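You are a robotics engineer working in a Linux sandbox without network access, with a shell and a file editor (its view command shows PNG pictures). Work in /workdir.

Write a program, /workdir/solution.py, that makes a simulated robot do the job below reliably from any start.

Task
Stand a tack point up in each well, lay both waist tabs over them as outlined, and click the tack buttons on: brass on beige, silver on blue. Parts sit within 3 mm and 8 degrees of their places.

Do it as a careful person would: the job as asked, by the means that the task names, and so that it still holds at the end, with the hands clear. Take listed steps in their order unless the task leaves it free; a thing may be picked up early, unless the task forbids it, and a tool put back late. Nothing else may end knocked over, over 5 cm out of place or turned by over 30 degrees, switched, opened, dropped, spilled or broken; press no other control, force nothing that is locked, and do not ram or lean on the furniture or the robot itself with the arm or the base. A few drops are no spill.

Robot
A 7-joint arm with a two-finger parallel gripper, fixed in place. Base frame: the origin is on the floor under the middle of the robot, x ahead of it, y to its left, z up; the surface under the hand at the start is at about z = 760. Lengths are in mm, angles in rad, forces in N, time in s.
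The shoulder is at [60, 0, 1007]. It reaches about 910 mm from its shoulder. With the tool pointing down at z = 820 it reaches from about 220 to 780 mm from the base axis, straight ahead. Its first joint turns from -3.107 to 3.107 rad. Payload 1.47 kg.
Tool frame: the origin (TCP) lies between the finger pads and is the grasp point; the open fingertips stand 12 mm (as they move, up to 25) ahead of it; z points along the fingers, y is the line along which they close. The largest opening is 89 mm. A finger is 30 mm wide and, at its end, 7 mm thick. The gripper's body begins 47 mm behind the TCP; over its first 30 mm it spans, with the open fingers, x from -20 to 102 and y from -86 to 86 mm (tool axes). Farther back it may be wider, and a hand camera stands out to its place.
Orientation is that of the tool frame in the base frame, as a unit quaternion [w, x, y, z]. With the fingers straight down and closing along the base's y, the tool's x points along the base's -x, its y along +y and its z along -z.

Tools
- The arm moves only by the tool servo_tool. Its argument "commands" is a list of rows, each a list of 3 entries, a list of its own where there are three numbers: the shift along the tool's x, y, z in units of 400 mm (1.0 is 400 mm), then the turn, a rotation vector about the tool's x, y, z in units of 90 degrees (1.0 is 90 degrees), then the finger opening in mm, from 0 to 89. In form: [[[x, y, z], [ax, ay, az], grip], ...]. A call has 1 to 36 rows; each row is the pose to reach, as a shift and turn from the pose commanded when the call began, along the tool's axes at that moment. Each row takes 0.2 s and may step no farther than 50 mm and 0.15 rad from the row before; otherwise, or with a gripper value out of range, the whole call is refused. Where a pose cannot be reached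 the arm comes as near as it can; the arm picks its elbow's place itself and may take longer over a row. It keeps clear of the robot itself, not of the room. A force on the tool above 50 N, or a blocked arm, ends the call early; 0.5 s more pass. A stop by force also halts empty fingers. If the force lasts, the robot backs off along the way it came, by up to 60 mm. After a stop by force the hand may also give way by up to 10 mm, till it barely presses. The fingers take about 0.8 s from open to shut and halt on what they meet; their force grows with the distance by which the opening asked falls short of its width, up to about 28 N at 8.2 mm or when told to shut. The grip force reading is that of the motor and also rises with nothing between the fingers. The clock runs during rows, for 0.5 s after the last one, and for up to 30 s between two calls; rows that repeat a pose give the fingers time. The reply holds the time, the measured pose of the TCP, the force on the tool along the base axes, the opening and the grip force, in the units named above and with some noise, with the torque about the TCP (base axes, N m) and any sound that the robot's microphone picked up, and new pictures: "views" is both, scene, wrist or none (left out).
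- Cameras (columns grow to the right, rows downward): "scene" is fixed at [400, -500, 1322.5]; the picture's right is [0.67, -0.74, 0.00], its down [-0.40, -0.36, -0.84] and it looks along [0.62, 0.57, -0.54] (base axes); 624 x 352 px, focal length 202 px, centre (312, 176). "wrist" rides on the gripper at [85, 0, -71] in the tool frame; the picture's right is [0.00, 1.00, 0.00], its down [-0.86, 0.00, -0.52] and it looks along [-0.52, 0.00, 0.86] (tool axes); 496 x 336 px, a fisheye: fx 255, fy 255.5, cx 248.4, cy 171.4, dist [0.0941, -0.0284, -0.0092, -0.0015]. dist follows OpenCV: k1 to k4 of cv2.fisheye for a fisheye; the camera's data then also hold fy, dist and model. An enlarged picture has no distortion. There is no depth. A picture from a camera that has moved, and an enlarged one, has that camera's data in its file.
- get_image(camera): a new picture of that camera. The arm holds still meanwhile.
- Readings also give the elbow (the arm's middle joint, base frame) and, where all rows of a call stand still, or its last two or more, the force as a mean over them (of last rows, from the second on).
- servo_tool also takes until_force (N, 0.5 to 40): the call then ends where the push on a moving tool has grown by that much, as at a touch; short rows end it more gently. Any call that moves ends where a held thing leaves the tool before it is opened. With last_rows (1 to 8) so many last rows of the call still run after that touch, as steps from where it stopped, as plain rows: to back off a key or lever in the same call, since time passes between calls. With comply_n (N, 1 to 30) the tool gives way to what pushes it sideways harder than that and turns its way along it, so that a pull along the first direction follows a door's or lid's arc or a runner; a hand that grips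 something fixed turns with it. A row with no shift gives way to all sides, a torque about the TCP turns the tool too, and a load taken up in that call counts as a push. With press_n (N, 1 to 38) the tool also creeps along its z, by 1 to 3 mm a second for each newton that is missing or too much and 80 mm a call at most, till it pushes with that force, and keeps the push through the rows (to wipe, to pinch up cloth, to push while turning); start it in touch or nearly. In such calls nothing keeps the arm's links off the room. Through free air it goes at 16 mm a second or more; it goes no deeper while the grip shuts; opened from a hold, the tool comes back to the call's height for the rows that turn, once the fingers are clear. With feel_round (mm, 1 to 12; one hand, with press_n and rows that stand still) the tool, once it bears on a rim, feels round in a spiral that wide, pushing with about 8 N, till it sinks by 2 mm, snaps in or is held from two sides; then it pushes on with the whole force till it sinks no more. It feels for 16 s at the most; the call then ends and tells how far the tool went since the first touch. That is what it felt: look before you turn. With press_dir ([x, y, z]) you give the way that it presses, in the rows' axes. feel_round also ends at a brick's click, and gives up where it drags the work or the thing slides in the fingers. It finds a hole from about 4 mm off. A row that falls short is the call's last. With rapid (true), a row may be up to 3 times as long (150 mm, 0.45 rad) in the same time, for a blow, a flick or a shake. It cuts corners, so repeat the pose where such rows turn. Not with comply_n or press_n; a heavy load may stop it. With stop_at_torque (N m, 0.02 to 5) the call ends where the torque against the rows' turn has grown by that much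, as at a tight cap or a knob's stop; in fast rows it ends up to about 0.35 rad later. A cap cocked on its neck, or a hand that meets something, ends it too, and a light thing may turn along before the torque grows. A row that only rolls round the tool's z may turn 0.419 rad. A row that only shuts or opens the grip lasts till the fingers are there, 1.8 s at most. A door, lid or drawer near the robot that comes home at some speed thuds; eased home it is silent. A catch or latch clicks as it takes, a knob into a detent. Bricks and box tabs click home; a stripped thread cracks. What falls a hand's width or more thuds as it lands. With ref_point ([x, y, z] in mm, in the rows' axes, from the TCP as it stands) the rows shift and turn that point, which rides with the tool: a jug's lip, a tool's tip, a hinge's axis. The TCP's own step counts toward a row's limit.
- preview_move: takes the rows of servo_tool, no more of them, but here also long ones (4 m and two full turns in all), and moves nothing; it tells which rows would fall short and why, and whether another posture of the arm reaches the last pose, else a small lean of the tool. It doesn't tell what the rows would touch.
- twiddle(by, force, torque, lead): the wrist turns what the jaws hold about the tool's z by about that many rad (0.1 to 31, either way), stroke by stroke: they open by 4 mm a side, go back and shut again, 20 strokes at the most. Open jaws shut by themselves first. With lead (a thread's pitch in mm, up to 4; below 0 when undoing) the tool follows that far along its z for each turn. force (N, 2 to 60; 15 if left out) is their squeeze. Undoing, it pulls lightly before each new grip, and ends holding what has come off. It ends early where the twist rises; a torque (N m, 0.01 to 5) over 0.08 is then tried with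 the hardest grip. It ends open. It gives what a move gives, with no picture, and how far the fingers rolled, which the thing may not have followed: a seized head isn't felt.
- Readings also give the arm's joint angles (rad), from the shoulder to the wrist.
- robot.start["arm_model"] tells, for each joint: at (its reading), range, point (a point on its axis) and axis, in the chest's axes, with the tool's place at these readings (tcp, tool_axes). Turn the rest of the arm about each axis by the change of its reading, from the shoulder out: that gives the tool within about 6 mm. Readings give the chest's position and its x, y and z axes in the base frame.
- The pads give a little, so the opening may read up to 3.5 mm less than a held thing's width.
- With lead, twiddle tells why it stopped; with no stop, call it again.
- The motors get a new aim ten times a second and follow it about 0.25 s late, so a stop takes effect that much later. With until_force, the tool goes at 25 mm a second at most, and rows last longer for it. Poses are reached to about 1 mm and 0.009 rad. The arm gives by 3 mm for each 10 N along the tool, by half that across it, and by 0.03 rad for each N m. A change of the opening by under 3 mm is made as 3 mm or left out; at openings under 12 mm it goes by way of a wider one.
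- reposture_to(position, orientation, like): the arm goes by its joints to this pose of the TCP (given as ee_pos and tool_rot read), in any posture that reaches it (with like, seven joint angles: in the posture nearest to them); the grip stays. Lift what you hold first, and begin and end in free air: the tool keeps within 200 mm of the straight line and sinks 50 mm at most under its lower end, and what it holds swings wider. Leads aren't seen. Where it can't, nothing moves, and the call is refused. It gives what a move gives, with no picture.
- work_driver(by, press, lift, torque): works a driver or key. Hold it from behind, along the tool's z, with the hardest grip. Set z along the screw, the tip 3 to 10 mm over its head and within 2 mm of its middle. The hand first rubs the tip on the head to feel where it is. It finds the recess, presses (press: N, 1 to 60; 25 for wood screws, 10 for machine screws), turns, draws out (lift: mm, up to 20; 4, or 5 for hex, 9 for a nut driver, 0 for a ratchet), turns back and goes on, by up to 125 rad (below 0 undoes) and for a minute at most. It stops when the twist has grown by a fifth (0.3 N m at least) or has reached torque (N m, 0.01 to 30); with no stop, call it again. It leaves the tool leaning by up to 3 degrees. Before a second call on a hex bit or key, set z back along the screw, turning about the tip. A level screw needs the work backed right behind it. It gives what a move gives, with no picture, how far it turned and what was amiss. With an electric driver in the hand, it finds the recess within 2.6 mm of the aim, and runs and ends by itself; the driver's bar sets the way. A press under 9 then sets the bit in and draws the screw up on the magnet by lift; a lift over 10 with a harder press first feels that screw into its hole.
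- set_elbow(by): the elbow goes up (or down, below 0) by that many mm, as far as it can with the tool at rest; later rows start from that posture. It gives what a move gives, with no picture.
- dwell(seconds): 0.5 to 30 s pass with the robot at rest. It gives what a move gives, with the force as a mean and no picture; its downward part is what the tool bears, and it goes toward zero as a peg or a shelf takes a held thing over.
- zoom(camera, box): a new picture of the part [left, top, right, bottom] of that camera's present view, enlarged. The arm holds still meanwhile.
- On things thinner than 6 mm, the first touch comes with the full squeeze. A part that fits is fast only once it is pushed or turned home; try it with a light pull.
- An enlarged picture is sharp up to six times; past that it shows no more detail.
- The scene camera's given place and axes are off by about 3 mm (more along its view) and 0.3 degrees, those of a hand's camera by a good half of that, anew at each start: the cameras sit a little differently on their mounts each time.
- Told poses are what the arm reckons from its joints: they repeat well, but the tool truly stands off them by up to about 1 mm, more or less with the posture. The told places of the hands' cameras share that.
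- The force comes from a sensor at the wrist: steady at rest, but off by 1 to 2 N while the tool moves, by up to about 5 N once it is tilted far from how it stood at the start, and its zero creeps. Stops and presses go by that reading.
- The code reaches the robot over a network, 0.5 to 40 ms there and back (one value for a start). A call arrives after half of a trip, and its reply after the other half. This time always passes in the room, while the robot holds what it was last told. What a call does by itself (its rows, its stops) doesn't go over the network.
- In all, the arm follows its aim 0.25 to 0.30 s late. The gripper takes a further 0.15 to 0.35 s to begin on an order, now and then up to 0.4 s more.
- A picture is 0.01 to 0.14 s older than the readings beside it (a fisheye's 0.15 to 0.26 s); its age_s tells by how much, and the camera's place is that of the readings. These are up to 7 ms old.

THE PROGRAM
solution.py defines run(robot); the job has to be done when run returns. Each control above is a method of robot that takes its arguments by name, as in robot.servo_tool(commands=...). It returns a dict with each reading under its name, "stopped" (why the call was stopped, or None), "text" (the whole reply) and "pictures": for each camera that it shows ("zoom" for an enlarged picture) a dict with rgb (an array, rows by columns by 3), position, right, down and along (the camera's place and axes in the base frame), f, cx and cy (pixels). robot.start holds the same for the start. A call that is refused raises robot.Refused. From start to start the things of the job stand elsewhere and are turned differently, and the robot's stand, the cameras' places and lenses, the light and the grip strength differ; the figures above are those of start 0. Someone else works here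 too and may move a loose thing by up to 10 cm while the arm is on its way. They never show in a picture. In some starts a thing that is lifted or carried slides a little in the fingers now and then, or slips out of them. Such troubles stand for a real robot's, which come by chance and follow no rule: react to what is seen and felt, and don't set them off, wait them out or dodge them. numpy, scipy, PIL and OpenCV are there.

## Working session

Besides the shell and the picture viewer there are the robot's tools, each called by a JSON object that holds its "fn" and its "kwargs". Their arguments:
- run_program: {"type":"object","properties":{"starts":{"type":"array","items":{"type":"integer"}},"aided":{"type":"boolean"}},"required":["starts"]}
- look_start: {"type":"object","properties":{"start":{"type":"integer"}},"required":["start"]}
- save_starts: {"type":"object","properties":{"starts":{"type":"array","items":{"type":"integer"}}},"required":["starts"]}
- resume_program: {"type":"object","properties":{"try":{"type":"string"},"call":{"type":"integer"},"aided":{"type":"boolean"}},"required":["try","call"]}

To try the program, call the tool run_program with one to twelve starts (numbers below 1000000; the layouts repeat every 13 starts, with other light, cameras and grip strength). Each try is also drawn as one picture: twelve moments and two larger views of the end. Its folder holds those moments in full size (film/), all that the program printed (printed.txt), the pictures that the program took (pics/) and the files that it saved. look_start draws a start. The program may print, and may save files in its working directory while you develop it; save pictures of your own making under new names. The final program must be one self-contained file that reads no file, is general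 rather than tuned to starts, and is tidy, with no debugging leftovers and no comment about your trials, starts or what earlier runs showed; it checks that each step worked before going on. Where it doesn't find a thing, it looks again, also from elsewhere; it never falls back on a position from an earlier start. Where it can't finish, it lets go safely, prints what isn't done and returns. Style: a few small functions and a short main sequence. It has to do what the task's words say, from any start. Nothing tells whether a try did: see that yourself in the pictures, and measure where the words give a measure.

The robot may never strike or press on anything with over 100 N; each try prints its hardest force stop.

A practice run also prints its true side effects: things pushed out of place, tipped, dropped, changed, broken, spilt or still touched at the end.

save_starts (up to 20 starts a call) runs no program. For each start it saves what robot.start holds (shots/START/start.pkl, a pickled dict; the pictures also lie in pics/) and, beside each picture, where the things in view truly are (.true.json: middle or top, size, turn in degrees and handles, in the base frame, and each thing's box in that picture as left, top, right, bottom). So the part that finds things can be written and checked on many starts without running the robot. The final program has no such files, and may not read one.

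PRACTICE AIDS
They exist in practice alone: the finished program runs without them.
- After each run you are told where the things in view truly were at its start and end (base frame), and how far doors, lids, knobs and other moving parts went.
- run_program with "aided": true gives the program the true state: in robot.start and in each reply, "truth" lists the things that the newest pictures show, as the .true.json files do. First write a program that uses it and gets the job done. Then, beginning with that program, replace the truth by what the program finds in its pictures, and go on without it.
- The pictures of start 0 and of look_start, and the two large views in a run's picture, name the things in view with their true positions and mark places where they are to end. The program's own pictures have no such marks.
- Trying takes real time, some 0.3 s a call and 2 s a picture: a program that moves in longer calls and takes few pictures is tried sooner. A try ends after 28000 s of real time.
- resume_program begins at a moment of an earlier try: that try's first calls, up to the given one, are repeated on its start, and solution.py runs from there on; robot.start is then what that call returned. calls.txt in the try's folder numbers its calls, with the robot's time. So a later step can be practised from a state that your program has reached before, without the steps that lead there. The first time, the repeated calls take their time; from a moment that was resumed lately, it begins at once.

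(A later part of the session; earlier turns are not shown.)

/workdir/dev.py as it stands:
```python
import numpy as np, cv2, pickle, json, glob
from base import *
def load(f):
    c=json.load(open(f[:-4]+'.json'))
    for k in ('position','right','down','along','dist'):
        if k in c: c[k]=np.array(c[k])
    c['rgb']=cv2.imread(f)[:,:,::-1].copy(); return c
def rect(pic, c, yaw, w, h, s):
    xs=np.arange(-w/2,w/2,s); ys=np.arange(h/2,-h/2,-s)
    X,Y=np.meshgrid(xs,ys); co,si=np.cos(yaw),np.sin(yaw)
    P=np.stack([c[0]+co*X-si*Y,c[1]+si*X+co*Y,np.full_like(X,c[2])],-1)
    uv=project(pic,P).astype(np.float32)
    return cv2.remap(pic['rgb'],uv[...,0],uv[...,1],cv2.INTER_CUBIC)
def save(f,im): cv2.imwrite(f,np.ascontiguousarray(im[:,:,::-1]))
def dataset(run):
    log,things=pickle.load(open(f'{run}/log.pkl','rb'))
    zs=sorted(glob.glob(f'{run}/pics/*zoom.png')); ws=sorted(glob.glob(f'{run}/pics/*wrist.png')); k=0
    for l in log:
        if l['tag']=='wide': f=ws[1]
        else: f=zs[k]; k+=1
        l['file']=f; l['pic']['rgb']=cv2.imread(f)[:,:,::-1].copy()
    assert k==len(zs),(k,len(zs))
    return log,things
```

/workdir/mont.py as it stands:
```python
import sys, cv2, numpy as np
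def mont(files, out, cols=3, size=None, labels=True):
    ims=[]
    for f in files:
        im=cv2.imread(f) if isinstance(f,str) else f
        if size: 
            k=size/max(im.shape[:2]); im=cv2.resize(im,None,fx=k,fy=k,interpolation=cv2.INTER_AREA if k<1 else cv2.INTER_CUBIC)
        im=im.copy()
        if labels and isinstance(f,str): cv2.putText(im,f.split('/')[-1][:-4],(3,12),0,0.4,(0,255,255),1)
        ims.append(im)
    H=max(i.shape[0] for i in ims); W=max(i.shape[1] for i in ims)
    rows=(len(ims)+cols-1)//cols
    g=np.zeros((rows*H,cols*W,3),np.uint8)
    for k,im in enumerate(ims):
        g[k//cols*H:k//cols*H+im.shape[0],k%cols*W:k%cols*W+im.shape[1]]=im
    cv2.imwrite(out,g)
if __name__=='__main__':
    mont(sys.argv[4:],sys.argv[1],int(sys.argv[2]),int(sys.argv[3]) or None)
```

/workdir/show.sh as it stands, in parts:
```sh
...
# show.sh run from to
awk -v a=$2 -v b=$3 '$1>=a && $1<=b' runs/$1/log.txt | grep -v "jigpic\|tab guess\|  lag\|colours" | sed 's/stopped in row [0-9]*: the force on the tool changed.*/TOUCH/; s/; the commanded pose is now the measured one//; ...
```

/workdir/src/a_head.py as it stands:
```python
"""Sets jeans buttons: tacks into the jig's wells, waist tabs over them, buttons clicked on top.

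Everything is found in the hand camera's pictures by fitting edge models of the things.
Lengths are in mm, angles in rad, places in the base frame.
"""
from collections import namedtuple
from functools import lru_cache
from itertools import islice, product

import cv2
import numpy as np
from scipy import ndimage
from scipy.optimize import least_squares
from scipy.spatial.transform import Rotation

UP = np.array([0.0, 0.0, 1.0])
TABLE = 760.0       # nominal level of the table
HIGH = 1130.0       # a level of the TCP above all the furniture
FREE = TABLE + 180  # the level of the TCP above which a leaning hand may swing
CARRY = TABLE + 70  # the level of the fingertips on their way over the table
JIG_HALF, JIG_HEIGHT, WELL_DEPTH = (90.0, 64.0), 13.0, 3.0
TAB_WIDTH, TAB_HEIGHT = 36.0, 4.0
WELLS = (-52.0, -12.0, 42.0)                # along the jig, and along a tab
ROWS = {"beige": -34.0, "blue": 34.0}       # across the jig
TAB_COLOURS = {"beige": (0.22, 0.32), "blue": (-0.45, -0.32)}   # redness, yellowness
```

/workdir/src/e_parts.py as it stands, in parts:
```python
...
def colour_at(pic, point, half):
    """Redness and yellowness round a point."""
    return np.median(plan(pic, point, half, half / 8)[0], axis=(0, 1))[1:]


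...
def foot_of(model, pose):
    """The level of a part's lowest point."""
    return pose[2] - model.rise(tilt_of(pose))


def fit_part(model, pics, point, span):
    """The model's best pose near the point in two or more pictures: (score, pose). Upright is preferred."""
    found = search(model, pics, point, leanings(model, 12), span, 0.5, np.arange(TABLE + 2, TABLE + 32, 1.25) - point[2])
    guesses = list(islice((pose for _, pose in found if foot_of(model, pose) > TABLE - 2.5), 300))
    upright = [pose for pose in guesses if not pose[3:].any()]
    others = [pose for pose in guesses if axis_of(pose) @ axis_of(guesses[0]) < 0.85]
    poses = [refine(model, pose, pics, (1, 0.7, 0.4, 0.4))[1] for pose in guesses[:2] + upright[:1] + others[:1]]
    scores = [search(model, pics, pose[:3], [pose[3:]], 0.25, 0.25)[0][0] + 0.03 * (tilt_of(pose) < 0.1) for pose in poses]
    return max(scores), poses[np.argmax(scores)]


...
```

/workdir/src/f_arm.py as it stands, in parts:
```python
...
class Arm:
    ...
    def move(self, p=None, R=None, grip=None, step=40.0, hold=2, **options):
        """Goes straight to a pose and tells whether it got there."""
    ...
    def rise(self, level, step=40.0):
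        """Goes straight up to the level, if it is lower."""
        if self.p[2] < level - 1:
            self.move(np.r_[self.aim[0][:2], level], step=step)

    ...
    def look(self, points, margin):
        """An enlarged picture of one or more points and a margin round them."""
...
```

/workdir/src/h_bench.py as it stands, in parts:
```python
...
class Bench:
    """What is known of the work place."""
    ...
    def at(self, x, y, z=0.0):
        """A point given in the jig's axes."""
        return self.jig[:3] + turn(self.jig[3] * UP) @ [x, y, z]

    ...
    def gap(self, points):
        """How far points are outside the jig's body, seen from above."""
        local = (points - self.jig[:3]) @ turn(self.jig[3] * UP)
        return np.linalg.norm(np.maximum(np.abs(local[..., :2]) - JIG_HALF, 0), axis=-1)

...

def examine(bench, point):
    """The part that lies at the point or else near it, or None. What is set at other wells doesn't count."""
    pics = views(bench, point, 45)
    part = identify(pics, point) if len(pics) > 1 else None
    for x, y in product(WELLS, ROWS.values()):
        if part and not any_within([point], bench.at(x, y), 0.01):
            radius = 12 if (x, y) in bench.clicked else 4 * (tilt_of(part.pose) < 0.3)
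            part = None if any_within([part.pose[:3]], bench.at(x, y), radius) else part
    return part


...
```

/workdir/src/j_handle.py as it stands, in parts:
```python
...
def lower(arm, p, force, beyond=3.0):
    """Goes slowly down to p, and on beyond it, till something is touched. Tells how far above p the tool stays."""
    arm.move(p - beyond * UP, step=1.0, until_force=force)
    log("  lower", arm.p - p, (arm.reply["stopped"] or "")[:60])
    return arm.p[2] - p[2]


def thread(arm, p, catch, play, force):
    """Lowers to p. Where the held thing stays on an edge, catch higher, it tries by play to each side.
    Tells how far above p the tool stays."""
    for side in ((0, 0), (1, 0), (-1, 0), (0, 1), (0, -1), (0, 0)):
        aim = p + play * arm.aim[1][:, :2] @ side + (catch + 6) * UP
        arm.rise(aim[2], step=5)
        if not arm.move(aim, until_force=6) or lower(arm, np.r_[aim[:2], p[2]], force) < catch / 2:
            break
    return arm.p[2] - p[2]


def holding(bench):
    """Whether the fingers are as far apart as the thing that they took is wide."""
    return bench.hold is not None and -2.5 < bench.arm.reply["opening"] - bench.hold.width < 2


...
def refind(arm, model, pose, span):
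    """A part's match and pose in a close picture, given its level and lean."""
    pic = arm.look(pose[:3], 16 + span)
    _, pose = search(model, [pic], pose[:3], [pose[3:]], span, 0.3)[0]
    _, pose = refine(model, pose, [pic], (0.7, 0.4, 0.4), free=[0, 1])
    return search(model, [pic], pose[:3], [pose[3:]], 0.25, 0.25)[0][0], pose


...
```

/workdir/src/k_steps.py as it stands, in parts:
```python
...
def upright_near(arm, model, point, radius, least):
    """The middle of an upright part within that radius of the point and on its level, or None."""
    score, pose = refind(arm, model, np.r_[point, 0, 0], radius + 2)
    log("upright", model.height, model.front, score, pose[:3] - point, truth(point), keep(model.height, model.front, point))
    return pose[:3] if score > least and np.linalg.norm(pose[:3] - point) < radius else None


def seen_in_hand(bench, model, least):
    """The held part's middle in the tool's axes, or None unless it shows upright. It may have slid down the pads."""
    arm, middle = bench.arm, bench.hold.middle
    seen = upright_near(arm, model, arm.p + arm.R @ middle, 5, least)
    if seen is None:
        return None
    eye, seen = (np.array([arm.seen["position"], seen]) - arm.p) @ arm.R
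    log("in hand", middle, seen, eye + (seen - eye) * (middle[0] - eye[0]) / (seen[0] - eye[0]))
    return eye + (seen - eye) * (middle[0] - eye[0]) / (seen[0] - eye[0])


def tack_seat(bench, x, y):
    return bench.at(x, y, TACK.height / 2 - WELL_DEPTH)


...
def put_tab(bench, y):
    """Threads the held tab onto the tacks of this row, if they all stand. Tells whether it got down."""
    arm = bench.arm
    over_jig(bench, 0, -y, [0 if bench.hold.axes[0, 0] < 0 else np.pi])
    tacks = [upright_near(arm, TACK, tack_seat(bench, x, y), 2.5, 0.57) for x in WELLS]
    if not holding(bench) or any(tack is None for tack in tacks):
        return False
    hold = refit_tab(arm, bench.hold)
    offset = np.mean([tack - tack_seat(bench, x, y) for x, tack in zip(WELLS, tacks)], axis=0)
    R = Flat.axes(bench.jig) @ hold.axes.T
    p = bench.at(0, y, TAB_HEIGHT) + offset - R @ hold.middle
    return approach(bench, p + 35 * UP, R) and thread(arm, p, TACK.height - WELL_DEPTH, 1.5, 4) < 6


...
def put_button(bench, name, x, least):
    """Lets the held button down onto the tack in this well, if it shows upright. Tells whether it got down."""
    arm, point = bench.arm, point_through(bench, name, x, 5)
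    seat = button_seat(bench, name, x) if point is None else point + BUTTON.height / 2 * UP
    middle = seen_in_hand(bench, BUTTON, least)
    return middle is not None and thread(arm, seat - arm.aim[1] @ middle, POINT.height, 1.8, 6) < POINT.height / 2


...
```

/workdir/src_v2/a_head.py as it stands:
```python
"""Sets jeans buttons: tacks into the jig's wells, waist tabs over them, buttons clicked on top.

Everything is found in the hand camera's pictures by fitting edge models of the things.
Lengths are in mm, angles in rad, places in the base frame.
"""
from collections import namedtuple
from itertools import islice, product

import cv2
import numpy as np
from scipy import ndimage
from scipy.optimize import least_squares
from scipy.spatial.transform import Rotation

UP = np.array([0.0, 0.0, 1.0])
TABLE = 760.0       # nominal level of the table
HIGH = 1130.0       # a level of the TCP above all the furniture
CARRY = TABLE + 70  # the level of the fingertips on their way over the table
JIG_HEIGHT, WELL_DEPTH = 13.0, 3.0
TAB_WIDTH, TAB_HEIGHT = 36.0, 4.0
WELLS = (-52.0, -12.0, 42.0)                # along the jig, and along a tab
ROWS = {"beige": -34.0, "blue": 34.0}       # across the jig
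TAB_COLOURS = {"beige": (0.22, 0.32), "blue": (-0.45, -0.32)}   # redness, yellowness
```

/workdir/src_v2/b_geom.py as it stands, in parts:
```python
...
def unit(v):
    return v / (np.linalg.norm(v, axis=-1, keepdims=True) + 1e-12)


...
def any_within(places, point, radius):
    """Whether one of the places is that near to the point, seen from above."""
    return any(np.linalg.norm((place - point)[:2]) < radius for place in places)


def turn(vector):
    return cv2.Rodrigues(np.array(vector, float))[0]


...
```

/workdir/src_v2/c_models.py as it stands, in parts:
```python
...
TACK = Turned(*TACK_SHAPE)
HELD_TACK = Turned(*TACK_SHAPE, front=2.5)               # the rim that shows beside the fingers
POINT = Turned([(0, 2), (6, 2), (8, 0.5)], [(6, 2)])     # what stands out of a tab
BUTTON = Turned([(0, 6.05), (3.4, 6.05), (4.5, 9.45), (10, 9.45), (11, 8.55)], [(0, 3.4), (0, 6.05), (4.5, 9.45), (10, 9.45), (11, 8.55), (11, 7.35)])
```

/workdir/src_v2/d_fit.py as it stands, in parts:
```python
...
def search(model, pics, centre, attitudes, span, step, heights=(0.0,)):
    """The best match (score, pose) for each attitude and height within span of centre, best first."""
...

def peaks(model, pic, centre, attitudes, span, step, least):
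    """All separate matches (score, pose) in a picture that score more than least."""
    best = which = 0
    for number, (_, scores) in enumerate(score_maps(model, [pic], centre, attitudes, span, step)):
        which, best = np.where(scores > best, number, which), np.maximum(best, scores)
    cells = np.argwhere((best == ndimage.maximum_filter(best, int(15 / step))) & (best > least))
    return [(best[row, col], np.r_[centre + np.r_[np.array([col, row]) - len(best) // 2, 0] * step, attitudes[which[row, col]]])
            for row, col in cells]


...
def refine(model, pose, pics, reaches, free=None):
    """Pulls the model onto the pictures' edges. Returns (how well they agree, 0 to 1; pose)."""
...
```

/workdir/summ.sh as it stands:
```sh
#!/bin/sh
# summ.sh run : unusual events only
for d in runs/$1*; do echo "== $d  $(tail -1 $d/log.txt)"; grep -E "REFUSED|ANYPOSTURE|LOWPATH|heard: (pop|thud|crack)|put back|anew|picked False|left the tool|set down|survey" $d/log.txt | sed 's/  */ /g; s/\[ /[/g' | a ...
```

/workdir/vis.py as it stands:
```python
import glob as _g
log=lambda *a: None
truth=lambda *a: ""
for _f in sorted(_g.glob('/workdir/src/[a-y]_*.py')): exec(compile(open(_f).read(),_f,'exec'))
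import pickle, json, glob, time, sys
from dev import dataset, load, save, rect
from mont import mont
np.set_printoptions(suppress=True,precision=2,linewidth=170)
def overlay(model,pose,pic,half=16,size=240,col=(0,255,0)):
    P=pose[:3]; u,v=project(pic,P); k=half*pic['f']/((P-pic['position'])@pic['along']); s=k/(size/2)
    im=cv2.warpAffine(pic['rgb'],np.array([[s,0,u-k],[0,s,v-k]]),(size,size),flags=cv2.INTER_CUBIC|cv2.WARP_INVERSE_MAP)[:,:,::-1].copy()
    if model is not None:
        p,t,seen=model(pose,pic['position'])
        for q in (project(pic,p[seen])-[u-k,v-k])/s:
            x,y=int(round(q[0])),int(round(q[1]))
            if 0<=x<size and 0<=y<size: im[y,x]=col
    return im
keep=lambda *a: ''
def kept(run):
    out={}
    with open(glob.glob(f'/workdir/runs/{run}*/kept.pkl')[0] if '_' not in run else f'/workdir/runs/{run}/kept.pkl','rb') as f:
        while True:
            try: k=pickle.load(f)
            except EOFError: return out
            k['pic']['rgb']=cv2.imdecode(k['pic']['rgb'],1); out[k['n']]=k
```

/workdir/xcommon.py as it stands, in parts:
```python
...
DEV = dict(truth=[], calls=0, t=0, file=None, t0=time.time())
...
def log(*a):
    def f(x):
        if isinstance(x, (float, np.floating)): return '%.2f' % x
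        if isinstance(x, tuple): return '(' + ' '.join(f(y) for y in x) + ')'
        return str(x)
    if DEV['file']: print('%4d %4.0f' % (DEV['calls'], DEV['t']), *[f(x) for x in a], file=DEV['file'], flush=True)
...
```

```bash
cd /workdir && python3 - <<'EOF'
def sub(path, old, new):
    s = open(path).read(); assert s.count(old) == 1, (path, old, s.count(old)); open(path, 'w').write(s.replace(old, new))
s = open('src/j_handle.py').read()
a, b = s.index('def thread'), s.index('def holding')
s = s[:a] + '''def thread(arm, aims, catch, play, force):
    """Lowers to the first aim. Where the held thing stays on an edge, catch higher, it takes the aim that
    fits the level of that touch, and tries by play to each side. Tells how far above the aim the tool stays."""
    p = aims[0]
    for side in ((0, 0), (0, 0), (1, 0), (-1, 0), (0, 1), (0, -1), (0, 0)):
        above = p + play * arm.aim[1][:, :2] @ side + (catch + 6) * UP
        arm.rise(above[2], step=5)
        if not arm.move(above, until_force=6) or lower(arm, np.r_[above[:2], p[2]], force) < 0.65 * catch:
            break
        p = min(aims, key=lambda aim: abs(aim[2] + catch - arm.p[2]))
    return arm.p[2] - p[2]


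''' + s[b:]
open('src/j_handle.py', 'w').write(s)

s = open('src/k_steps.py').read()
a, b = s.index('def seen_in_hand'), s.index('def tack_seat')
s = s[:a] + '''def seen_in_hand(bench, model, least):
    """Where the held part's middle may be in the tool's axes: as deep as it was taken, or slid down the pads.
    Empty unless it shows upright."""
    arm, middle = bench.arm, bench.hold.middle
    seen = upright_near(arm, model, arm.p + arm.R @ middle, 5, least)
    if seen is None:
        return []
    eye, seen = (np.array([arm.seen["position"], seen]) - arm.p) @ arm.R
    slid = eye + (seen - eye) * (middle[0] - eye[0]) / (seen[0] - eye[0])
    log("in hand", middle, seen, slid)
    return [seen, slid] if slid[2] > seen[2] + 1 else [seen]


''' + s[b:]
open('src/k_steps.py', 'w').write(s)
sub('src/k_steps.py', '''    arm, middle = bench.arm, bench.hold.middle
    seen = seen_in_hand(bench, HELD_TACK, 0.6) if middle[0] > 8 else None
    if seen is not None:
        middle, bench.between_pads = seen, seen[1]
    p = tack_seat(bench, x, y) - arm.aim[1] @ [middle[0], bench.between_pads, middle[2]]
    return thread(arm, p, WELL_DEPTH, 0.9, 3) < WELL_DEPTH + 3
''', '''    arm, (along, _, depth) = bench.arm, bench.hold.middle
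    middles = (along > 8 and seen_in_hand(bench, HELD_TACK, 0.6)) or [(along, bench.between_pads, depth)]
    bench.between_pads = middles[0][1]
    return thread(arm, [tack_seat(bench, x, y) - arm.aim[1] @ middle for middle in middles], WELL_DEPTH, 0.9, 3) < WELL_DEPTH + 3
''')
sub('src/k_steps.py', "thread(arm, p, TACK.height - WELL_DEPTH, 1.5, 4) < 6", "thread(arm, [p], TACK.height - WELL_DEPTH, 1.5, 4) < 8")
sub('src/k_steps.py', '''    middle = seen_in_hand(bench, BUTTON, least)
    return middle is not None and thread(arm, seat - arm.aim[1] @ middle, POINT.height, 1.8, 6) < POINT.height / 2
''', '''    aims = [seat - arm.aim[1] @ middle for middle in seen_in_hand(bench, BUTTON, least)]
    return bool(aims) and thread(arm, aims, POINT.height, 1.8, 6) < 5.5
''')
sub('src/h_bench.py', '''            part = None if any_within([part.pose[:3]], bench.at(x, y), radius) else part
    return part
''', '''            part = None if any_within([part.pose[:3]], bench.at(x, y), radius) else part
    return part and settled(bench, part)
''')
sub('src/h_bench.py', '''def examine(bench, point):''', '''def settled(bench, part):
    """The part on the exact level of the table or the button board, if it lies about there."""
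    levels = bench.jig[2] - JIG_HEIGHT + np.array([0, BOARD_HEIGHT])
    change = min(levels - foot_of(part.kind.model, part.pose), key=abs)
    return part._replace(pose=part.pose + [0, 0, change, 0, 0]) if abs(change) <= 3 and bench.gap(part.pose[:3]) > 0 else part


def examine(bench, point):''')
sub('src/a_head.py', 'TAB_WIDTH, TAB_HEIGHT = 36.0, 4.0\n', 'TAB_WIDTH, TAB_HEIGHT, BOARD_HEIGHT = 36.0, 4.0, 6.0\n')
EOF
grep -h " lower" runs/02[03]*/log.txt | wc -l; grep -h -A3 "tab in hand" runs/02[03]*/log.txt | grep lower | sed 's/[][]/ /g' | awk '{printf "%s ", $6}'; echo; grep -h "tab near" runs/02[03]*/log.txt | sed 's/.*T:/T:/' | head -20; grep -h "near" runs/02[03]*/log.txt | grep -v "tab near" | grep "tilt 0" | sed 's/.*T://; s/[][]/ /g' | awk '{print $1, $4}' | sort | awk '{n[$1]++; s[$1]+=$2; q[$1]+=$2*$2} END{for(k in n) print k, n[k], s[k]/n[k], sqrt(q[k]/n[k]-(s[k]/n[k])^2)}'
```

```text
495
0.01 9.85 1.25 1. 0.49 1.87 1.51 1.54 1.46 1.47 2.56 3.45 2.56 2.14 0.21 2.03 0.98 1.13 2.17 1.23 
T:beige [-0.5  1.6 -0.1] tilt 0 yaw 47.0
T:blue [-0.9  2.1 -0.2] tilt 0 yaw 47.0
T:beige [-0.7  2.  -0.5] tilt 0 yaw 43.0
T:blue [ 0.1  2.  -0.1] tilt 0 yaw 43.0
T:beige [-0.7  0.7 -0.4] tilt 0 yaw 98.0
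T:blue [-0.5  0.1 -0.5] tilt 0 yaw 98.0
T:beige [ 0.4  0.7 -0.8] tilt 0 yaw 49.0
T:blue [ 0.2  0.8 -0.5] tilt 0 yaw 49.0
T:beige [1.1 0.2 0.1] tilt 0 yaw 50.0
T:blue [1.4 0.2 0.5] tilt 0 yaw 50.0
T:beige [2.2 0.  0.6] tilt 0 yaw 45.0
T:blue [1.9 0.2 0.3] tilt 0 yaw 45.0
T:beige [ 0.8  0.5 -0.3] tilt 0 yaw 41.0
T:beige [ 0.6 -2.  -1.6] tilt 0 yaw -54.0
T:beige [-0.2 -2.3 -0.3] tilt 0 yaw -54.0
T:blue [-0.3  1.2 -0.5] tilt 0 yaw 41.0
T:beige [ 1.6  1.1 -1.7] tilt 0 yaw 51.0
T:blue [ 2.6  1.4 -1.6] tilt 0 yaw 51.0
T:beige [0.2 1.6 0. ] tilt 0 yaw 43.0
T:blue [0.1 1.1 0. ] tilt 0 yaw 45.0
copper 68 -0.823529 0.661797
silver 27 -0.788889 0.586473
brass 29 -0.755172 0.622335
```

```bash
cd /workdir && awk '/===== the beige tab/,/===== the blue tab/' runs/023_start46/log.txt | grep -v "jigpic\|jig \|tab guess" | sed 's/stopped in row [0-9]*: the force on the tool changed.*/TOUCH/; s/  */ /g; s/\[ /[/g' | cut -c1-150
```

```text
 567 909 ===== the beige tab
 573 917 tabs beige (0.78 [319.13 478.36] [0.08 0.15]) (0.90 [260.33 618.36] [0.16 0.28]) (0.50 [284.13 637.96] [0.16 0.28])
 583 932 tab 0.92 0.69 [261.19 616.06 776.29] [40.67 0.71 0.5 ] T:beige [0.8 -0.1 -2.3] tilt 0 yaw 41.0
 589 940 tab near 0.98 [261.24 615.47 776.29] [40.63 0.71 0.5 ] T:beige [0.8 0.5 -0.3] tilt 0 yaw 41.0
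 591 946 lower [0.25 0.24 -0.14] 
 592 948 shut 36.00 [0.2, -0.2, -0.4]
 598 955 upright 15 -inf 0.81 [-0.04 0.66 0. ] T:copper [-0.6 -0.8 0.3] tilt 0 #50
 599 955 upright 15 -inf 0.86 [-0.33 0.18 0. ] T:copper [0.3 -1.1 0.3] tilt 0 #51
 600 955 upright 15 -inf 0.84 [-0.17 0.18 0. ] T:copper [0. -0.1 0.3] tilt 0 #52
 601 955 tab in hand 0.66 [3.13 -0.05 18.62] [2.3 -0.36 18.64] [-0.97 -0.16 0.49] T:beige [1.5 0.2 0.4] tilt 1 yaw -55.0
 607 967 lower [-0.01 0.24 2.14] TOUCH
 611 972 upright 8 -inf 0.51 [3.56 -4.57 0. ] T:copper [-0.6 -0.8 -4.2] tilt 0 #54
 611 972 colours [0.2 0.31] False
 617 981 tabs beige (0.60 [318.41 478.23] [0.23 0.34])
 627 996 tab 0.68 0.61 [319.31 476.3 778.63] [305.54 -3.6 4.89] T:beige [-0.3 -1.3 -3.6] tilt 0 yaw -54.0
 633 1004 tab near 0.74 [318.37 477.05 778.63] [305.39 -3.6 4.89] T:beige [0.6 -2. -1.6] tilt 0 yaw -54.0
 635 1010 lower [0.56 -0.28 1.63] 
 636 1011 shut 28.40 [1.6, 0.5, 4.0]
 645 1024 tabs beige (0.62 [317.01 475.43] [0.23 0.34])
 655 1037 tab 0.71 0.61 [317.43 475.54 777.3 ] [305.29 -0.56 0.79] T:beige [-0.4 -2.5 -2.3] tilt 0 yaw -54.0
 661 1045 tab near 0.71 [317.24 475.34 777.3 ] [305.2 -0.56 0.79] T:beige [-0.2 -2.3 -0.3] tilt 0 yaw -54.0
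 663 1051 lower [0.42 -0.08 0.35] 
 664 1053 shut 36.00 [1.3, 0.6, 2.0]
 670 1058 upright 15 -inf 0.86 [-0.55 -0.2 0. ] T:copper [-1. -1. -0.7] tilt 0 #56
 671 1058 upright 15 -inf 0.87 [-0.5 -0.17 0. ] T:copper [-1.2 -1.4 -0.7] tilt 0 #57
 672 1058 upright 15 -inf 0.82 [-0.26 0.05 0. ] T:copper [-0.5 -0.4 -0.7] tilt 0 #58
 673 1058 tab in hand 0.67 [-3.2 -0.31 19.11] [-3.05 1.26 20.44] [-0.67 0.01 0.22] T:beige [-2.2 -1.6 0.9] tilt 1 yaw -55.0
 679 1071 lower [-0.1 0.62 0.21] TOUCH
 683 1076 upright 8 -inf 0.80 [-0.18 -0.7 0. ] T:copper [-1. -1. -4.2] tilt 0 #60
 683 1076 colours [0.13 0.25] [1.24 0.68]
 684 1076 upright 8 -inf 0.82 [-0.06 -0.67 0. ] T:copper [-1.2 -1.4 -4.2] tilt 0 #61
 684 1076 colours [0.22 0.33] [1.19 0.67]
 685 1076 upright 8 -inf 0.80 [-0.05 -0.62 0. ] T:copper [-0.5 -1.4 -4.2] tilt 0 #62
 685 1076 colours [0.23 0.33] [1.26 0.7 ]
 685 1076 ===== the blue tab
```

```bash
cd /workdir && awk '$1>=560 && $1<=690' runs/023_start46/log.txt | grep " jig " ; python3 - <<'EOF'
from vis import *
K=kept('023_start46'); ims=[]
for n in (50,54,56,60):
    k=K[n]; P=k['data'][2]; ims.append(overlay(None,np.r_[P,0,0],k['pic'],half=26,size=300))
    print(n,[(t['name'][:6],t['centre'],t.get('tilt'),t.get('yaw')) for t in k['truth'] if np.linalg.norm(np.array(t['centre'])-P)<70], P, k['p'])
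cv2.imwrite('v/a.png',np.hstack(ims))
EOF
```

```text
 566  909 jig 0.79 0.68 [0.01 0.08] 0.01
 597  955 jig 0.56 0.48 [-0.72 -0.13] -0.04
 669 1058 jig 0.59 0.46 [0.46 0.29] 0.04
50 [('button', [346.0, 495.0, 766.0], 0, -54.0), ('copper', [288.0, 517.0, 778.0], 0, 53.0), ('copper', [312.0, 484.0, 778.0], 0, 41.0)] [288.6  517.77 777.74] [374.7 515.  855. ]
54 [('button', [346.0, 495.0, 766.0], 0, -54.0), ('beige ', [319.0, 475.0, 775.0], 0, -54.0), ('copper', [288.0, 517.0, 777.0], 0, 53.0), ('copper', [311.0, 485.0, 777.0], 0, 41.0)] [288.6  517.77 781.24] [316.6 477.6 855.1]
56 [('button', [346.0, 495.0, 766.0], 0, -54.0), ('copper', [288.0, 517.0, 777.0], 0, 50.0)] [289.04 518.02 777.74] [374.3 514.5 855.3]
60 [('button', [346.0, 495.0, 766.0], 0, -54.0), ('beige ', [319.0, 474.0, 775.0], 0, -54.0), ('copper', [288.0, 517.0, 777.0], 0, 50.0)] [289.04 518.02 781.24] [315.7 477.2 855. ]
```

View /workdir/v/a.png

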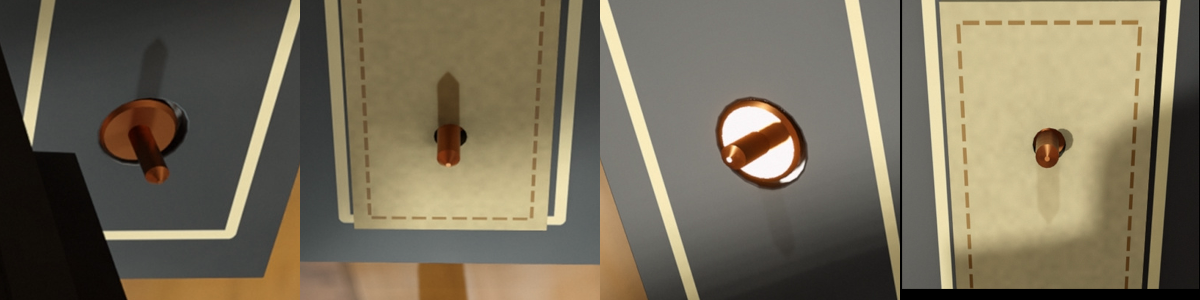

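```bash
cd /workdir && python3 - <<'EOF'
from vis import *
K=kept('023_start46'); k=K[54]; P=k['data'][2]; pic=k['pic']
for span in (1.5,3,5):
    s,pose=search(POINT,[pic],P,[(0,0)],span,.3)[0]; q,p2=refine(POINT,pose,[pic],(.7,.4,.4),free=[0,1]); print(span,s,pose[:3]-P,q,p2[:3]-P,search(POINT,[pic],p2[:3],[(0,0)],.25,.25)[0][0], colour_at(pic,p2[:3],1.5))
    if span==1.5: a=overlay(POINT,p2,pic,half=12,size=400)
b=overlay(POINT,p2,pic,half=12,size=400)
cv2.imwrite('v/a.png',np.hstack([a,b]))
EOF
grep -h "upright 8" runs/02[03]*/log.txt runs/017*/log.txt | awk '{print $6}' | sort -n | head -12 | tr '\n' ' '; grep -h "colours" runs/02[03]*/log.txt runs/017*/log.txt | sed 's/[][]/ /g' | awk '{print $6}' | sort -n | head -12 | tr '\n' ' '
```

```text
1.5 0.5691744089126587 [0.3 0.3 0. ] 0.7251481246201757 [0.35 0.06 0.  ] 0.6264761686325073 [1.33 0.72]
3 0.5691744089126587 [0.3 0.3 0. ] 0.7251481246201757 [0.35 0.06 0.  ] 0.6264761686325073 [1.33 0.72]
5 0.5921730399131775 [ 3.6 -4.5  0. ] 0.5901157880445589 [ 3.53 -4.54  0.  ] 0.5124031901359558 [0.81 0.51]
0.51 0.63 0.64 0.64 0.64 0.66 0.67 0.67 0.68 0.69 0.70 0.70 False False 0.64 0.79 0.91 0.94 0.95 0.98 0.99 1.03 1.05 1.06 
```

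View /workdir/v/a.png

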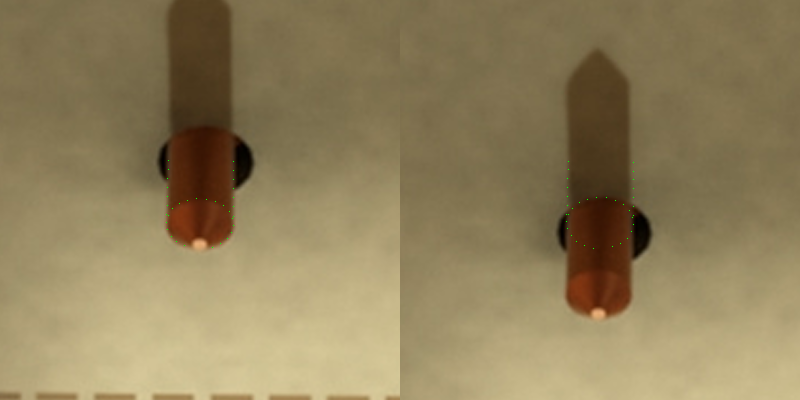

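```bash
cd /workdir && python3 - <<'EOF'
def sub(path, old, new):
    s = open(path).read(); assert s.count(old) == 1, (path, old, s.count(old)); open(path, 'w').write(s.replace(old, new))
sub('src/j_handle.py', '''    pic = arm.look(pose[:3], 16 + span)
    _, pose = search(model, [pic], pose[:3], [pose[3:]], span, 0.3)[0]
    _, pose = refine(model, pose, [pic], (0.7, 0.4, 0.4), free=[0, 1])
    return search(model, [pic], pose[:3], [pose[3:]], 0.25, 0.25)[0][0], pose
''', '''    pics = [arm.look(pose[:3], 16 + span)]
    guesses = [search(model, pics, pose[:3], [pose[3:]], reach, 0.3)[0][1] for reach in (1.5, span)]
    poses = [refine(model, guess, pics, (0.7, 0.4, 0.4), free=[0, 1])[1] for guess in guesses]
    return max(((agreement(model, pics, pose), pose) for pose in poses), key=lambda f: f[0])
''')
sub('src/d_fit.py', '''def peaks(model, pic''', '''def agreement(model, pics, pose):
    """The match of the model at just this pose."""
    return search(model, pics, pose[:3], [pose[3:]], 0.25, 0.25)[0][0]


def peaks(model, pic''')
sub('src/e_parts.py', "scores = [search(model, pics, pose[:3], [pose[3:]], 0.25, 0.25)[0][0] + 0.03", "scores = [agreement(model, pics, pose) + 0.03")
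EOF
cat > exp15.py <<'EOF'

# dev harness: lets the held thing fall at random on its way
_travel = Arm.travel
def _dropping(self, p, R):
    bench = DEV.get('bench')
    if bench and holding(bench) and self.p[2] < 870 and p[2] < 870 and DEV.get('dropped_hold') is not bench.hold.origin and np.linalg.norm(p - self.p) > 30:
        kind = 'tab' if bench.hold.width > 30 else 'btn' if bench.hold.width > 15 else 'tack'
        DEV['dropped_hold'] = bench.hold.origin
        if DEV['left'][kind] and DEV['rng'].random() < dict(tab=.7, btn=.45, tack=.4)[kind]:
            DEV['left'][kind] -= 1
            share = DEV['rng'].uniform(.3, 1.15); q = self.p + min(share, 1) * (p - self.p); grip = self.grip
            swing = Rotation.from_matrix(self.R.T @ R).as_rotvec()
            _travel(self, q, self.R @ turn(min(share, 1) * swing))
            self.move(q + (share < 1) * 25 * unit(p - q + 1e-3), grip=bench.hold.width + 10, step=8)
            self.move(grip=grip)
            log('INJECTED', kind, round(share, 2), q)
    return _travel(self, p, R)
Arm.travel = _dropping
_init = Bench.__init__
def _binit(self, arm):
    _init(self, arm); DEV['bench'] = self; DEV['rng'] = np.random.default_rng(int(time.time())); DEV['left'] = dict(tab=2, btn=3, tack=2)
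Bench.__init__ = _binit
EOF
sed -i 's/REFUSED|ANYPOSTURE/INJECTED|REFUSED|ANYPOSTURE/' summ.sh
./build.sh dev exp15.py
```

```text
1295 solution.py
```

{"fn": "run_program", "kwargs": {"starts": [52,53,56,62], "aided": true}}

```text
start 52: the program ran to its end; ended at 1645 s after 1035 calls; force stops 0; side effects: none; picture: runs/024_start52/film.png
truly, at the start (base frame, mm): button jig middle [365.0, 531.0, 766.0], turned -45.0 degrees; beige waist tab middle [260.0, 611.0, 774.0], turned 50.0 degrees; copper tack middle [438.0, 318.0, 773.0], turned -125.0 degrees; copper tack middle [312.0, 360.0, 767.0], turned -88.0 degrees; blue waist tab middle [205.0, 658.0, 774.0], turned 50.0 degrees; copper tack middle [489.0, 235.0, 767.0], turned -47.0 degrees; copper tack middle [243.0, 519.0, 767.0], turned -32.0 degrees; copper tack middle [531.0, 550.0, 767.0], turned -83.0 degrees; brass tack button middle [360.0, 355.0, 765.0], turned -33.0 degrees; brass tack button middle [525.0, 266.0, 765.0], turned 95.0 degrees; brass tack button middle [397.0, 288.0, 765.0], turned 72.0 degrees; silver tack button middle [276.0, 403.0, 765.0], turned -72.0 degrees; silver tack button middle [185.0, 508.0, 765.0], turned 15.0 degrees; silver tack button middle [339.0, 422.0, 765.0], turned 0.0 degrees; green button board middle [485.0, 365.0, 763.0], turned -45.0 degrees; tab rest middle [230.0, 632.0, 766.0], turned -40.0 degrees
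truly, at the end (base frame, mm): button jig middle [365.0, 531.0, 766.0], turned -45.0 degrees; beige waist tab middle [386.0, 550.0, 783.0], turned -38.0 degrees; copper tack middle [304.0, 544.0, 777.0], turned -64.0 degrees; copper tack middle [332.0, 516.0, 777.0], turned 177.0 degrees; copper tack middle [352.0, 592.0, 777.0], turned -118.0 degrees; blue waist tab middle [205.0, 658.0, 774.0], turned 50.0 degrees; copper tack middle [371.0, 478.0, 777.0], turned -123.0 degrees; copper tack middle [381.0, 563.0, 777.0], turned 52.0 degrees; copper tack middle [419.0, 526.0, 777.0], turned 75.0 degrees; brass tack button middle [360.0, 355.0, 765.0], turned -33.0 degrees; brass tack button middle [525.0, 266.0, 765.0], turned 95.0 degrees; brass tack button middle [397.0, 288.0, 765.0], turned 72.0 degrees; silver tack button middle [276.0, 403.0, 765.0], turned -72.0 degrees; silver tack button middle [185.0, 508.0, 765.0], turned 15.0 degrees; silver tack button middle [339.0, 422.0, 765.0], turned 0.0 degrees; denim patch middle [421.0, 658.0, 763.0], its own corners [[368.0, 643.0, 761.0], [432.0, 615.0, 761.0], [471.0, 672.0, 761.0], [409.0, 701.0, 761.0]], 100% lying open
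truly, parts that move: spares drawer slides from 0 (shut) to 110 (open) mm: 0 at the start, 0 to 0 on the way, 0 at the end; sliders drawer slides from 0 (shut) to 110 (open) mm: 0 at the start, 0 to 0 on the way, 0 at the end
Stopped: the beige tab was not found. Not done: the beige tab, the blue tab, brass button 1, brass button 2, brass button 3, silver button 1, silver button 2, silver button 3, the last check of brass button 1, the last check of brass button 2, the last check of brass button 3, the last check of silver button 1, the last check of silver button 2, the last check of silver button 3.

start 53: the program ran to its end; ended at 823 s after 581 calls; force stops 0; side effects: none; picture: runs/024_start53/film.png
truly, at the start (base frame, mm): button jig middle [345.0, 491.0, 766.0], turned -47.0 degrees; beige waist tab middle [243.0, 584.0, 774.0], turned 49.0 degrees; copper tack middle [325.0, 326.0, 767.0], turned 54.0 degrees; copper tack middle [480.0, 536.0, 767.0], turned 52.0 degrees; copper tack middle [247.0, 420.0, 767.0], turned 34.0 degrees; blue waist tab middle [189.0, 631.0, 774.0], turned 49.0 degrees; copper tack middle [219.0, 442.0, 767.0], turned 69.0 degrees; copper tack middle [451.0, 204.0, 767.0], turned -83.0 degrees; copper tack middle [160.0, 435.0, 767.0], turned -172.0 degrees; brass tack button middle [515.0, 375.0, 771.0], turned 106.0 degrees; brass tack button middle [481.0, 238.0, 765.0], turned -163.0 degrees; brass tack button middle [591.0, 382.0, 768.0], turned 11.0 degrees; silver tack button middle [272.0, 383.0, 765.0], turned -147.0 degrees; silver tack button middle [513.0, 274.0, 765.0], turned -128.0 degrees; silver tack button middle [330.0, 277.0, 765.0], turned -112.0 degrees; green button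 board middle [450.0, 330.0, 763.0], turned -45.0 degrees
truly, at the end (base frame, mm): button jig middle [345.0, 491.0, 766.0], turned -47.0 degrees; beige waist tab middle [320.0, 468.0, 775.0], turned -47.0 degrees; copper tack middle [335.0, 552.0, 777.0], turned 96.0 degrees; copper tack middle [349.0, 438.0, 777.0], turned 9.0 degrees; blue waist tab middle [283.0, 508.0, 786.0], turned -2.0 degrees; copper tack middle [312.0, 477.0, 777.0], turned -39.0 degrees; copper tack middle [399.0, 483.0, 777.0], turned -150.0 degrees; copper tack middle [362.0, 523.0, 777.0], turned 172.0 degrees; brass tack button middle [515.0, 375.0, 771.0], turned 106.0 degrees; brass tack button middle [481.0, 238.0, 765.0], turned -163.0 degrees; brass tack button middle [591.0, 382.0, 768.0], turned 11.0 degrees; silver tack button middle [272.0, 383.0, 765.0], turned -147.0 degrees; silver tack button middle [513.0, 274.0, 765.0], turned -128.0 degrees; tab rest middle [213.0, 604.0, 766.0], turned -41.0 degrees; denim patch middle [386.0, 622.0, 763.0], its own corners [[333.0, 607.0, 761.0], [397.0, 579.0, 761.0], [436.0, 637.0, 761.0], [374.0, 665.0, 761.0]], 100% lying open; green button board middle [450.0, 330.0, 763.0], turned -45.0 degrees
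truly, parts that move: sliders drawer slides from 0 (shut) to 110 (open) mm: 0 at the start, 0 to 0 on the way, 0 at the end; spares drawer slides from 0 (shut) to 110 (open) mm: 0 at the start, 0 to 0 on the way, 0 at the end; thimbles drawer slides from 0 (shut) to 110 (open) mm: 0 at the start, 0 to 0 on the way, 0 at the end
Stopped: the blue tab was not found. Not done: the blue tab, brass button 1, brass button 2, brass button 3, silver button 1, silver button 2, silver button 3, the last check of brass button 1, the last check of brass button 2, the last check of brass button 3, the last check of silver button 1, the last check of silver button 2, the last check of silver button 3.

start 56: the program ran to its end; ended at 1029 s after 682 calls; force stops 0; side effects: none; picture: runs/024_start56/film.png
truly, at the start (base frame, mm): button jig middle [191.0, 545.0, 766.0], turned -45.0 degrees; beige waist tab middle [84.0, 650.0, 774.0], turned 50.0 degrees; copper tack middle [37.0, 525.0, 767.0], turned 41.0 degrees; copper tack middle [361.0, 409.0, 773.0], turned -105.0 degrees; blue waist tab middle [29.0, 696.0, 774.0], turned 50.0 degrees; copper tack middle [94.0, 478.0, 767.0], turned 48.0 degrees; copper tack middle [110.0, 452.0, 767.0], turned 132.0 degrees; brass tack button middle [428.0, 421.0, 765.0], turned 109.0 degrees; brass tack button middle [272.0, 285.0, 771.0], turned -149.0 degrees; brass tack button middle [478.0, 433.0, 765.0], turned 57.0 degrees; silver tack button middle [291.0, 350.0, 771.0], turned -152.0 degrees; silver tack button middle [200.0, 406.0, 765.0], turned 52.0 degrees; silver tack button middle [281.0, 406.0, 771.0], turned 122.0 degrees; green button board middle [310.0, 366.0, 763.0], turned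 -48.0 degrees; tab rest middle [54.0, 670.0, 766.0], turned -40.0 degrees; denim patch middle [244.0, 693.0, 763.0], its own corners [[191.0, 678.0, 761.0], [255.0, 650.0, 761.0], [294.0, 708.0, 761.0], [232.0, 736.0, 761.0]], 100% lying open
truly, at the end (base frame, mm): button jig middle [213.0, 524.0, 766.0], turned -45.0 degrees; beige waist tab middle [174.0, 583.0, 782.0], turned 6.0 degrees; copper tack middle [180.0, 507.0, 777.0], turned 121.0 degrees; copper tack middle [219.0, 470.0, 777.0], turned 169.0 degrees; copper tack middle [266.0, 517.0, 777.0], turned 32.0 degrees; blue waist tab middle [29.0, 696.0, 774.0], turned 50.0 degrees; copper tack middle [228.0, 557.0, 777.0], turned -123.0 degrees; copper tack middle [152.0, 536.0, 777.0], turned 114.0 degrees; brass tack button middle [428.0, 421.0, 765.0], turned 109.0 degrees; brass tack button middle [478.0, 433.0, 765.0], turned 57.0 degrees; silver tack button middle [200.0, 406.0, 765.0], turned 52.0 degrees; tab rest middle [54.0, 670.0, 766.0], turned -40.0 degrees; denim patch middle [244.0, 693.0, 763.0], its own corners [[191.0, 678.0, 761.0], [255.0, 650.0, 761.0], [294.0, 708.0, 761.0], [232.0, 736.0, 761.0]], 100% lying open; twill facing strip middle [350.0, 671.0, 763.0], its own corners [[251.0, 630.0, 761.0], [290.0, 587.0, 761.0], [444.0, 716.0, 766.0], [407.0, 758.0, 761.0]], 100% lying open; green button board middle [310.0, 366.0, 763.0], turned -48.0 degrees; twill pocket piece middle [176.0, 808.0, 761.0], its own corners [[78.0, 803.0, 761.0], [171.0, 717.0, 761.0], [269.0, 810.0, 761.0], [176.0, 897.0, 761.0]], 100% lying open
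truly, parts that move: sliders drawer slides from 0 (shut) to 110 (open) mm: 0 at the start, 0 to 0 on the way, 0 at the end; spares drawer slides from 0 (shut) to 110 (open) mm: 0 at the start, 0 to 0 on the way, 0 at the end; thimbles drawer slides from 0 (shut) to 110 (open) mm: 0 at the start, 0 to 0 on the way, 0 at the end
Stopped: the beige tab was not found. Not done: the beige tab, the blue tab, brass button 1, brass button 2, brass button 3, silver button 1, silver button 2, silver button 3, the last check of brass button 1, the last check of brass button 2, the last check of brass button 3, the last check of silver button 1, the last check of silver button 2, the last check of silver button 3.

start 62: the program ran to its end; ended at 1385 s after 903 calls; force stops 0; side effects: none; picture: runs/024_start62/film.png
truly, at the start (base frame, mm): button jig middle [405.0, 431.0, 766.0], turned -47.0 degrees; beige waist tab middle [285.0, 496.0, 774.0], turned 45.0 degrees; copper tack middle [270.0, 372.0, 767.0], turned -171.0 degrees; copper tack middle [351.0, 264.0, 767.0], turned -111.0 degrees; copper tack middle [395.0, 285.0, 767.0], turned -77.0 degrees; blue waist tab middle [234.0, 547.0, 774.0], turned 45.0 degrees; brass tack button middle [568.0, 439.0, 765.0], turned -42.0 degrees; brass tack button middle [457.0, 149.0, 765.0], turned -48.0 degrees; brass tack button middle [304.0, 390.0, 765.0], turned -129.0 degrees; silver tack button middle [372.0, 327.0, 765.0], turned 167.0 degrees; silver tack button middle [477.0, 268.0, 771.0], turned -157.0 degrees; silver tack button middle [614.0, 215.0, 765.0], turned 158.0 degrees; green button board middle [520.0, 259.0, 763.0], turned -45.0 degrees
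truly, at the end (base frame, mm): button jig middle [405.0, 431.0, 766.0], turned -47.0 degrees; beige waist tab middle [362.0, 471.0, 780.0], turned -2.0 degrees; copper tack middle [372.0, 416.0, 777.0], turned -97.0 degrees; copper tack middle [394.0, 491.0, 777.0], turned -108.0 degrees; copper tack middle [459.0, 423.0, 777.0], turned -104.0 degrees; blue waist tab middle [234.0, 547.0, 774.0], turned 45.0 degrees; copper tack middle [345.0, 445.0, 777.0], turned 173.0 degrees; copper tack middle [409.0, 377.0, 777.0], turned 172.0 degrees; brass tack button middle [568.0, 439.0, 765.0], turned -42.0 degrees; brass tack button middle [457.0, 149.0, 765.0], turned -48.0 degrees; brass tack button middle [304.0, 390.0, 765.0], turned -129.0 degrees; silver tack button middle [372.0, 327.0, 765.0], turned 167.0 degrees; silver tack button middle [477.0, 268.0, 771.0], turned -157.0 degrees; silver tack button middle [614.0, 215.0, 765.0], turned 158.0 degrees; tab rest middle [257.0, 519.0, 766.0], turned -45.0 degrees; denim patch middle [456.0, 552.0, 763.0], its own corners [[403.0, 537.0, 761.0], [467.0, 508.0, 761.0], [507.0, 566.0, 761.0], [445.0, 595.0, 761.0]], 100% lying open
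truly, parts that move: sliders drawer slides from 0 (shut) to 110 (open) mm: 0 at the start, 0 to 0 on the way, 0 at the end; spares drawer slides from 0 (shut) to 110 (open) mm: 0 at the start, 0 to 0 on the way, 0 at the end; thimbles drawer slides from 0 (shut) to 110 (open) mm: 0 at the start, 0 to 0 on the way, 0 at the end
Stopped: the beige tab would not go over its tacks. Not done: the beige tab, the blue tab, brass button 1, brass button 2, brass button 3, silver button 1, silver button 2, silver button 3, the last check of brass button 1, the last check of brass button 2, the last check of brass button 3, the last check of silver button 1, the last check of silver button 2, the last check of silver button 3.
```

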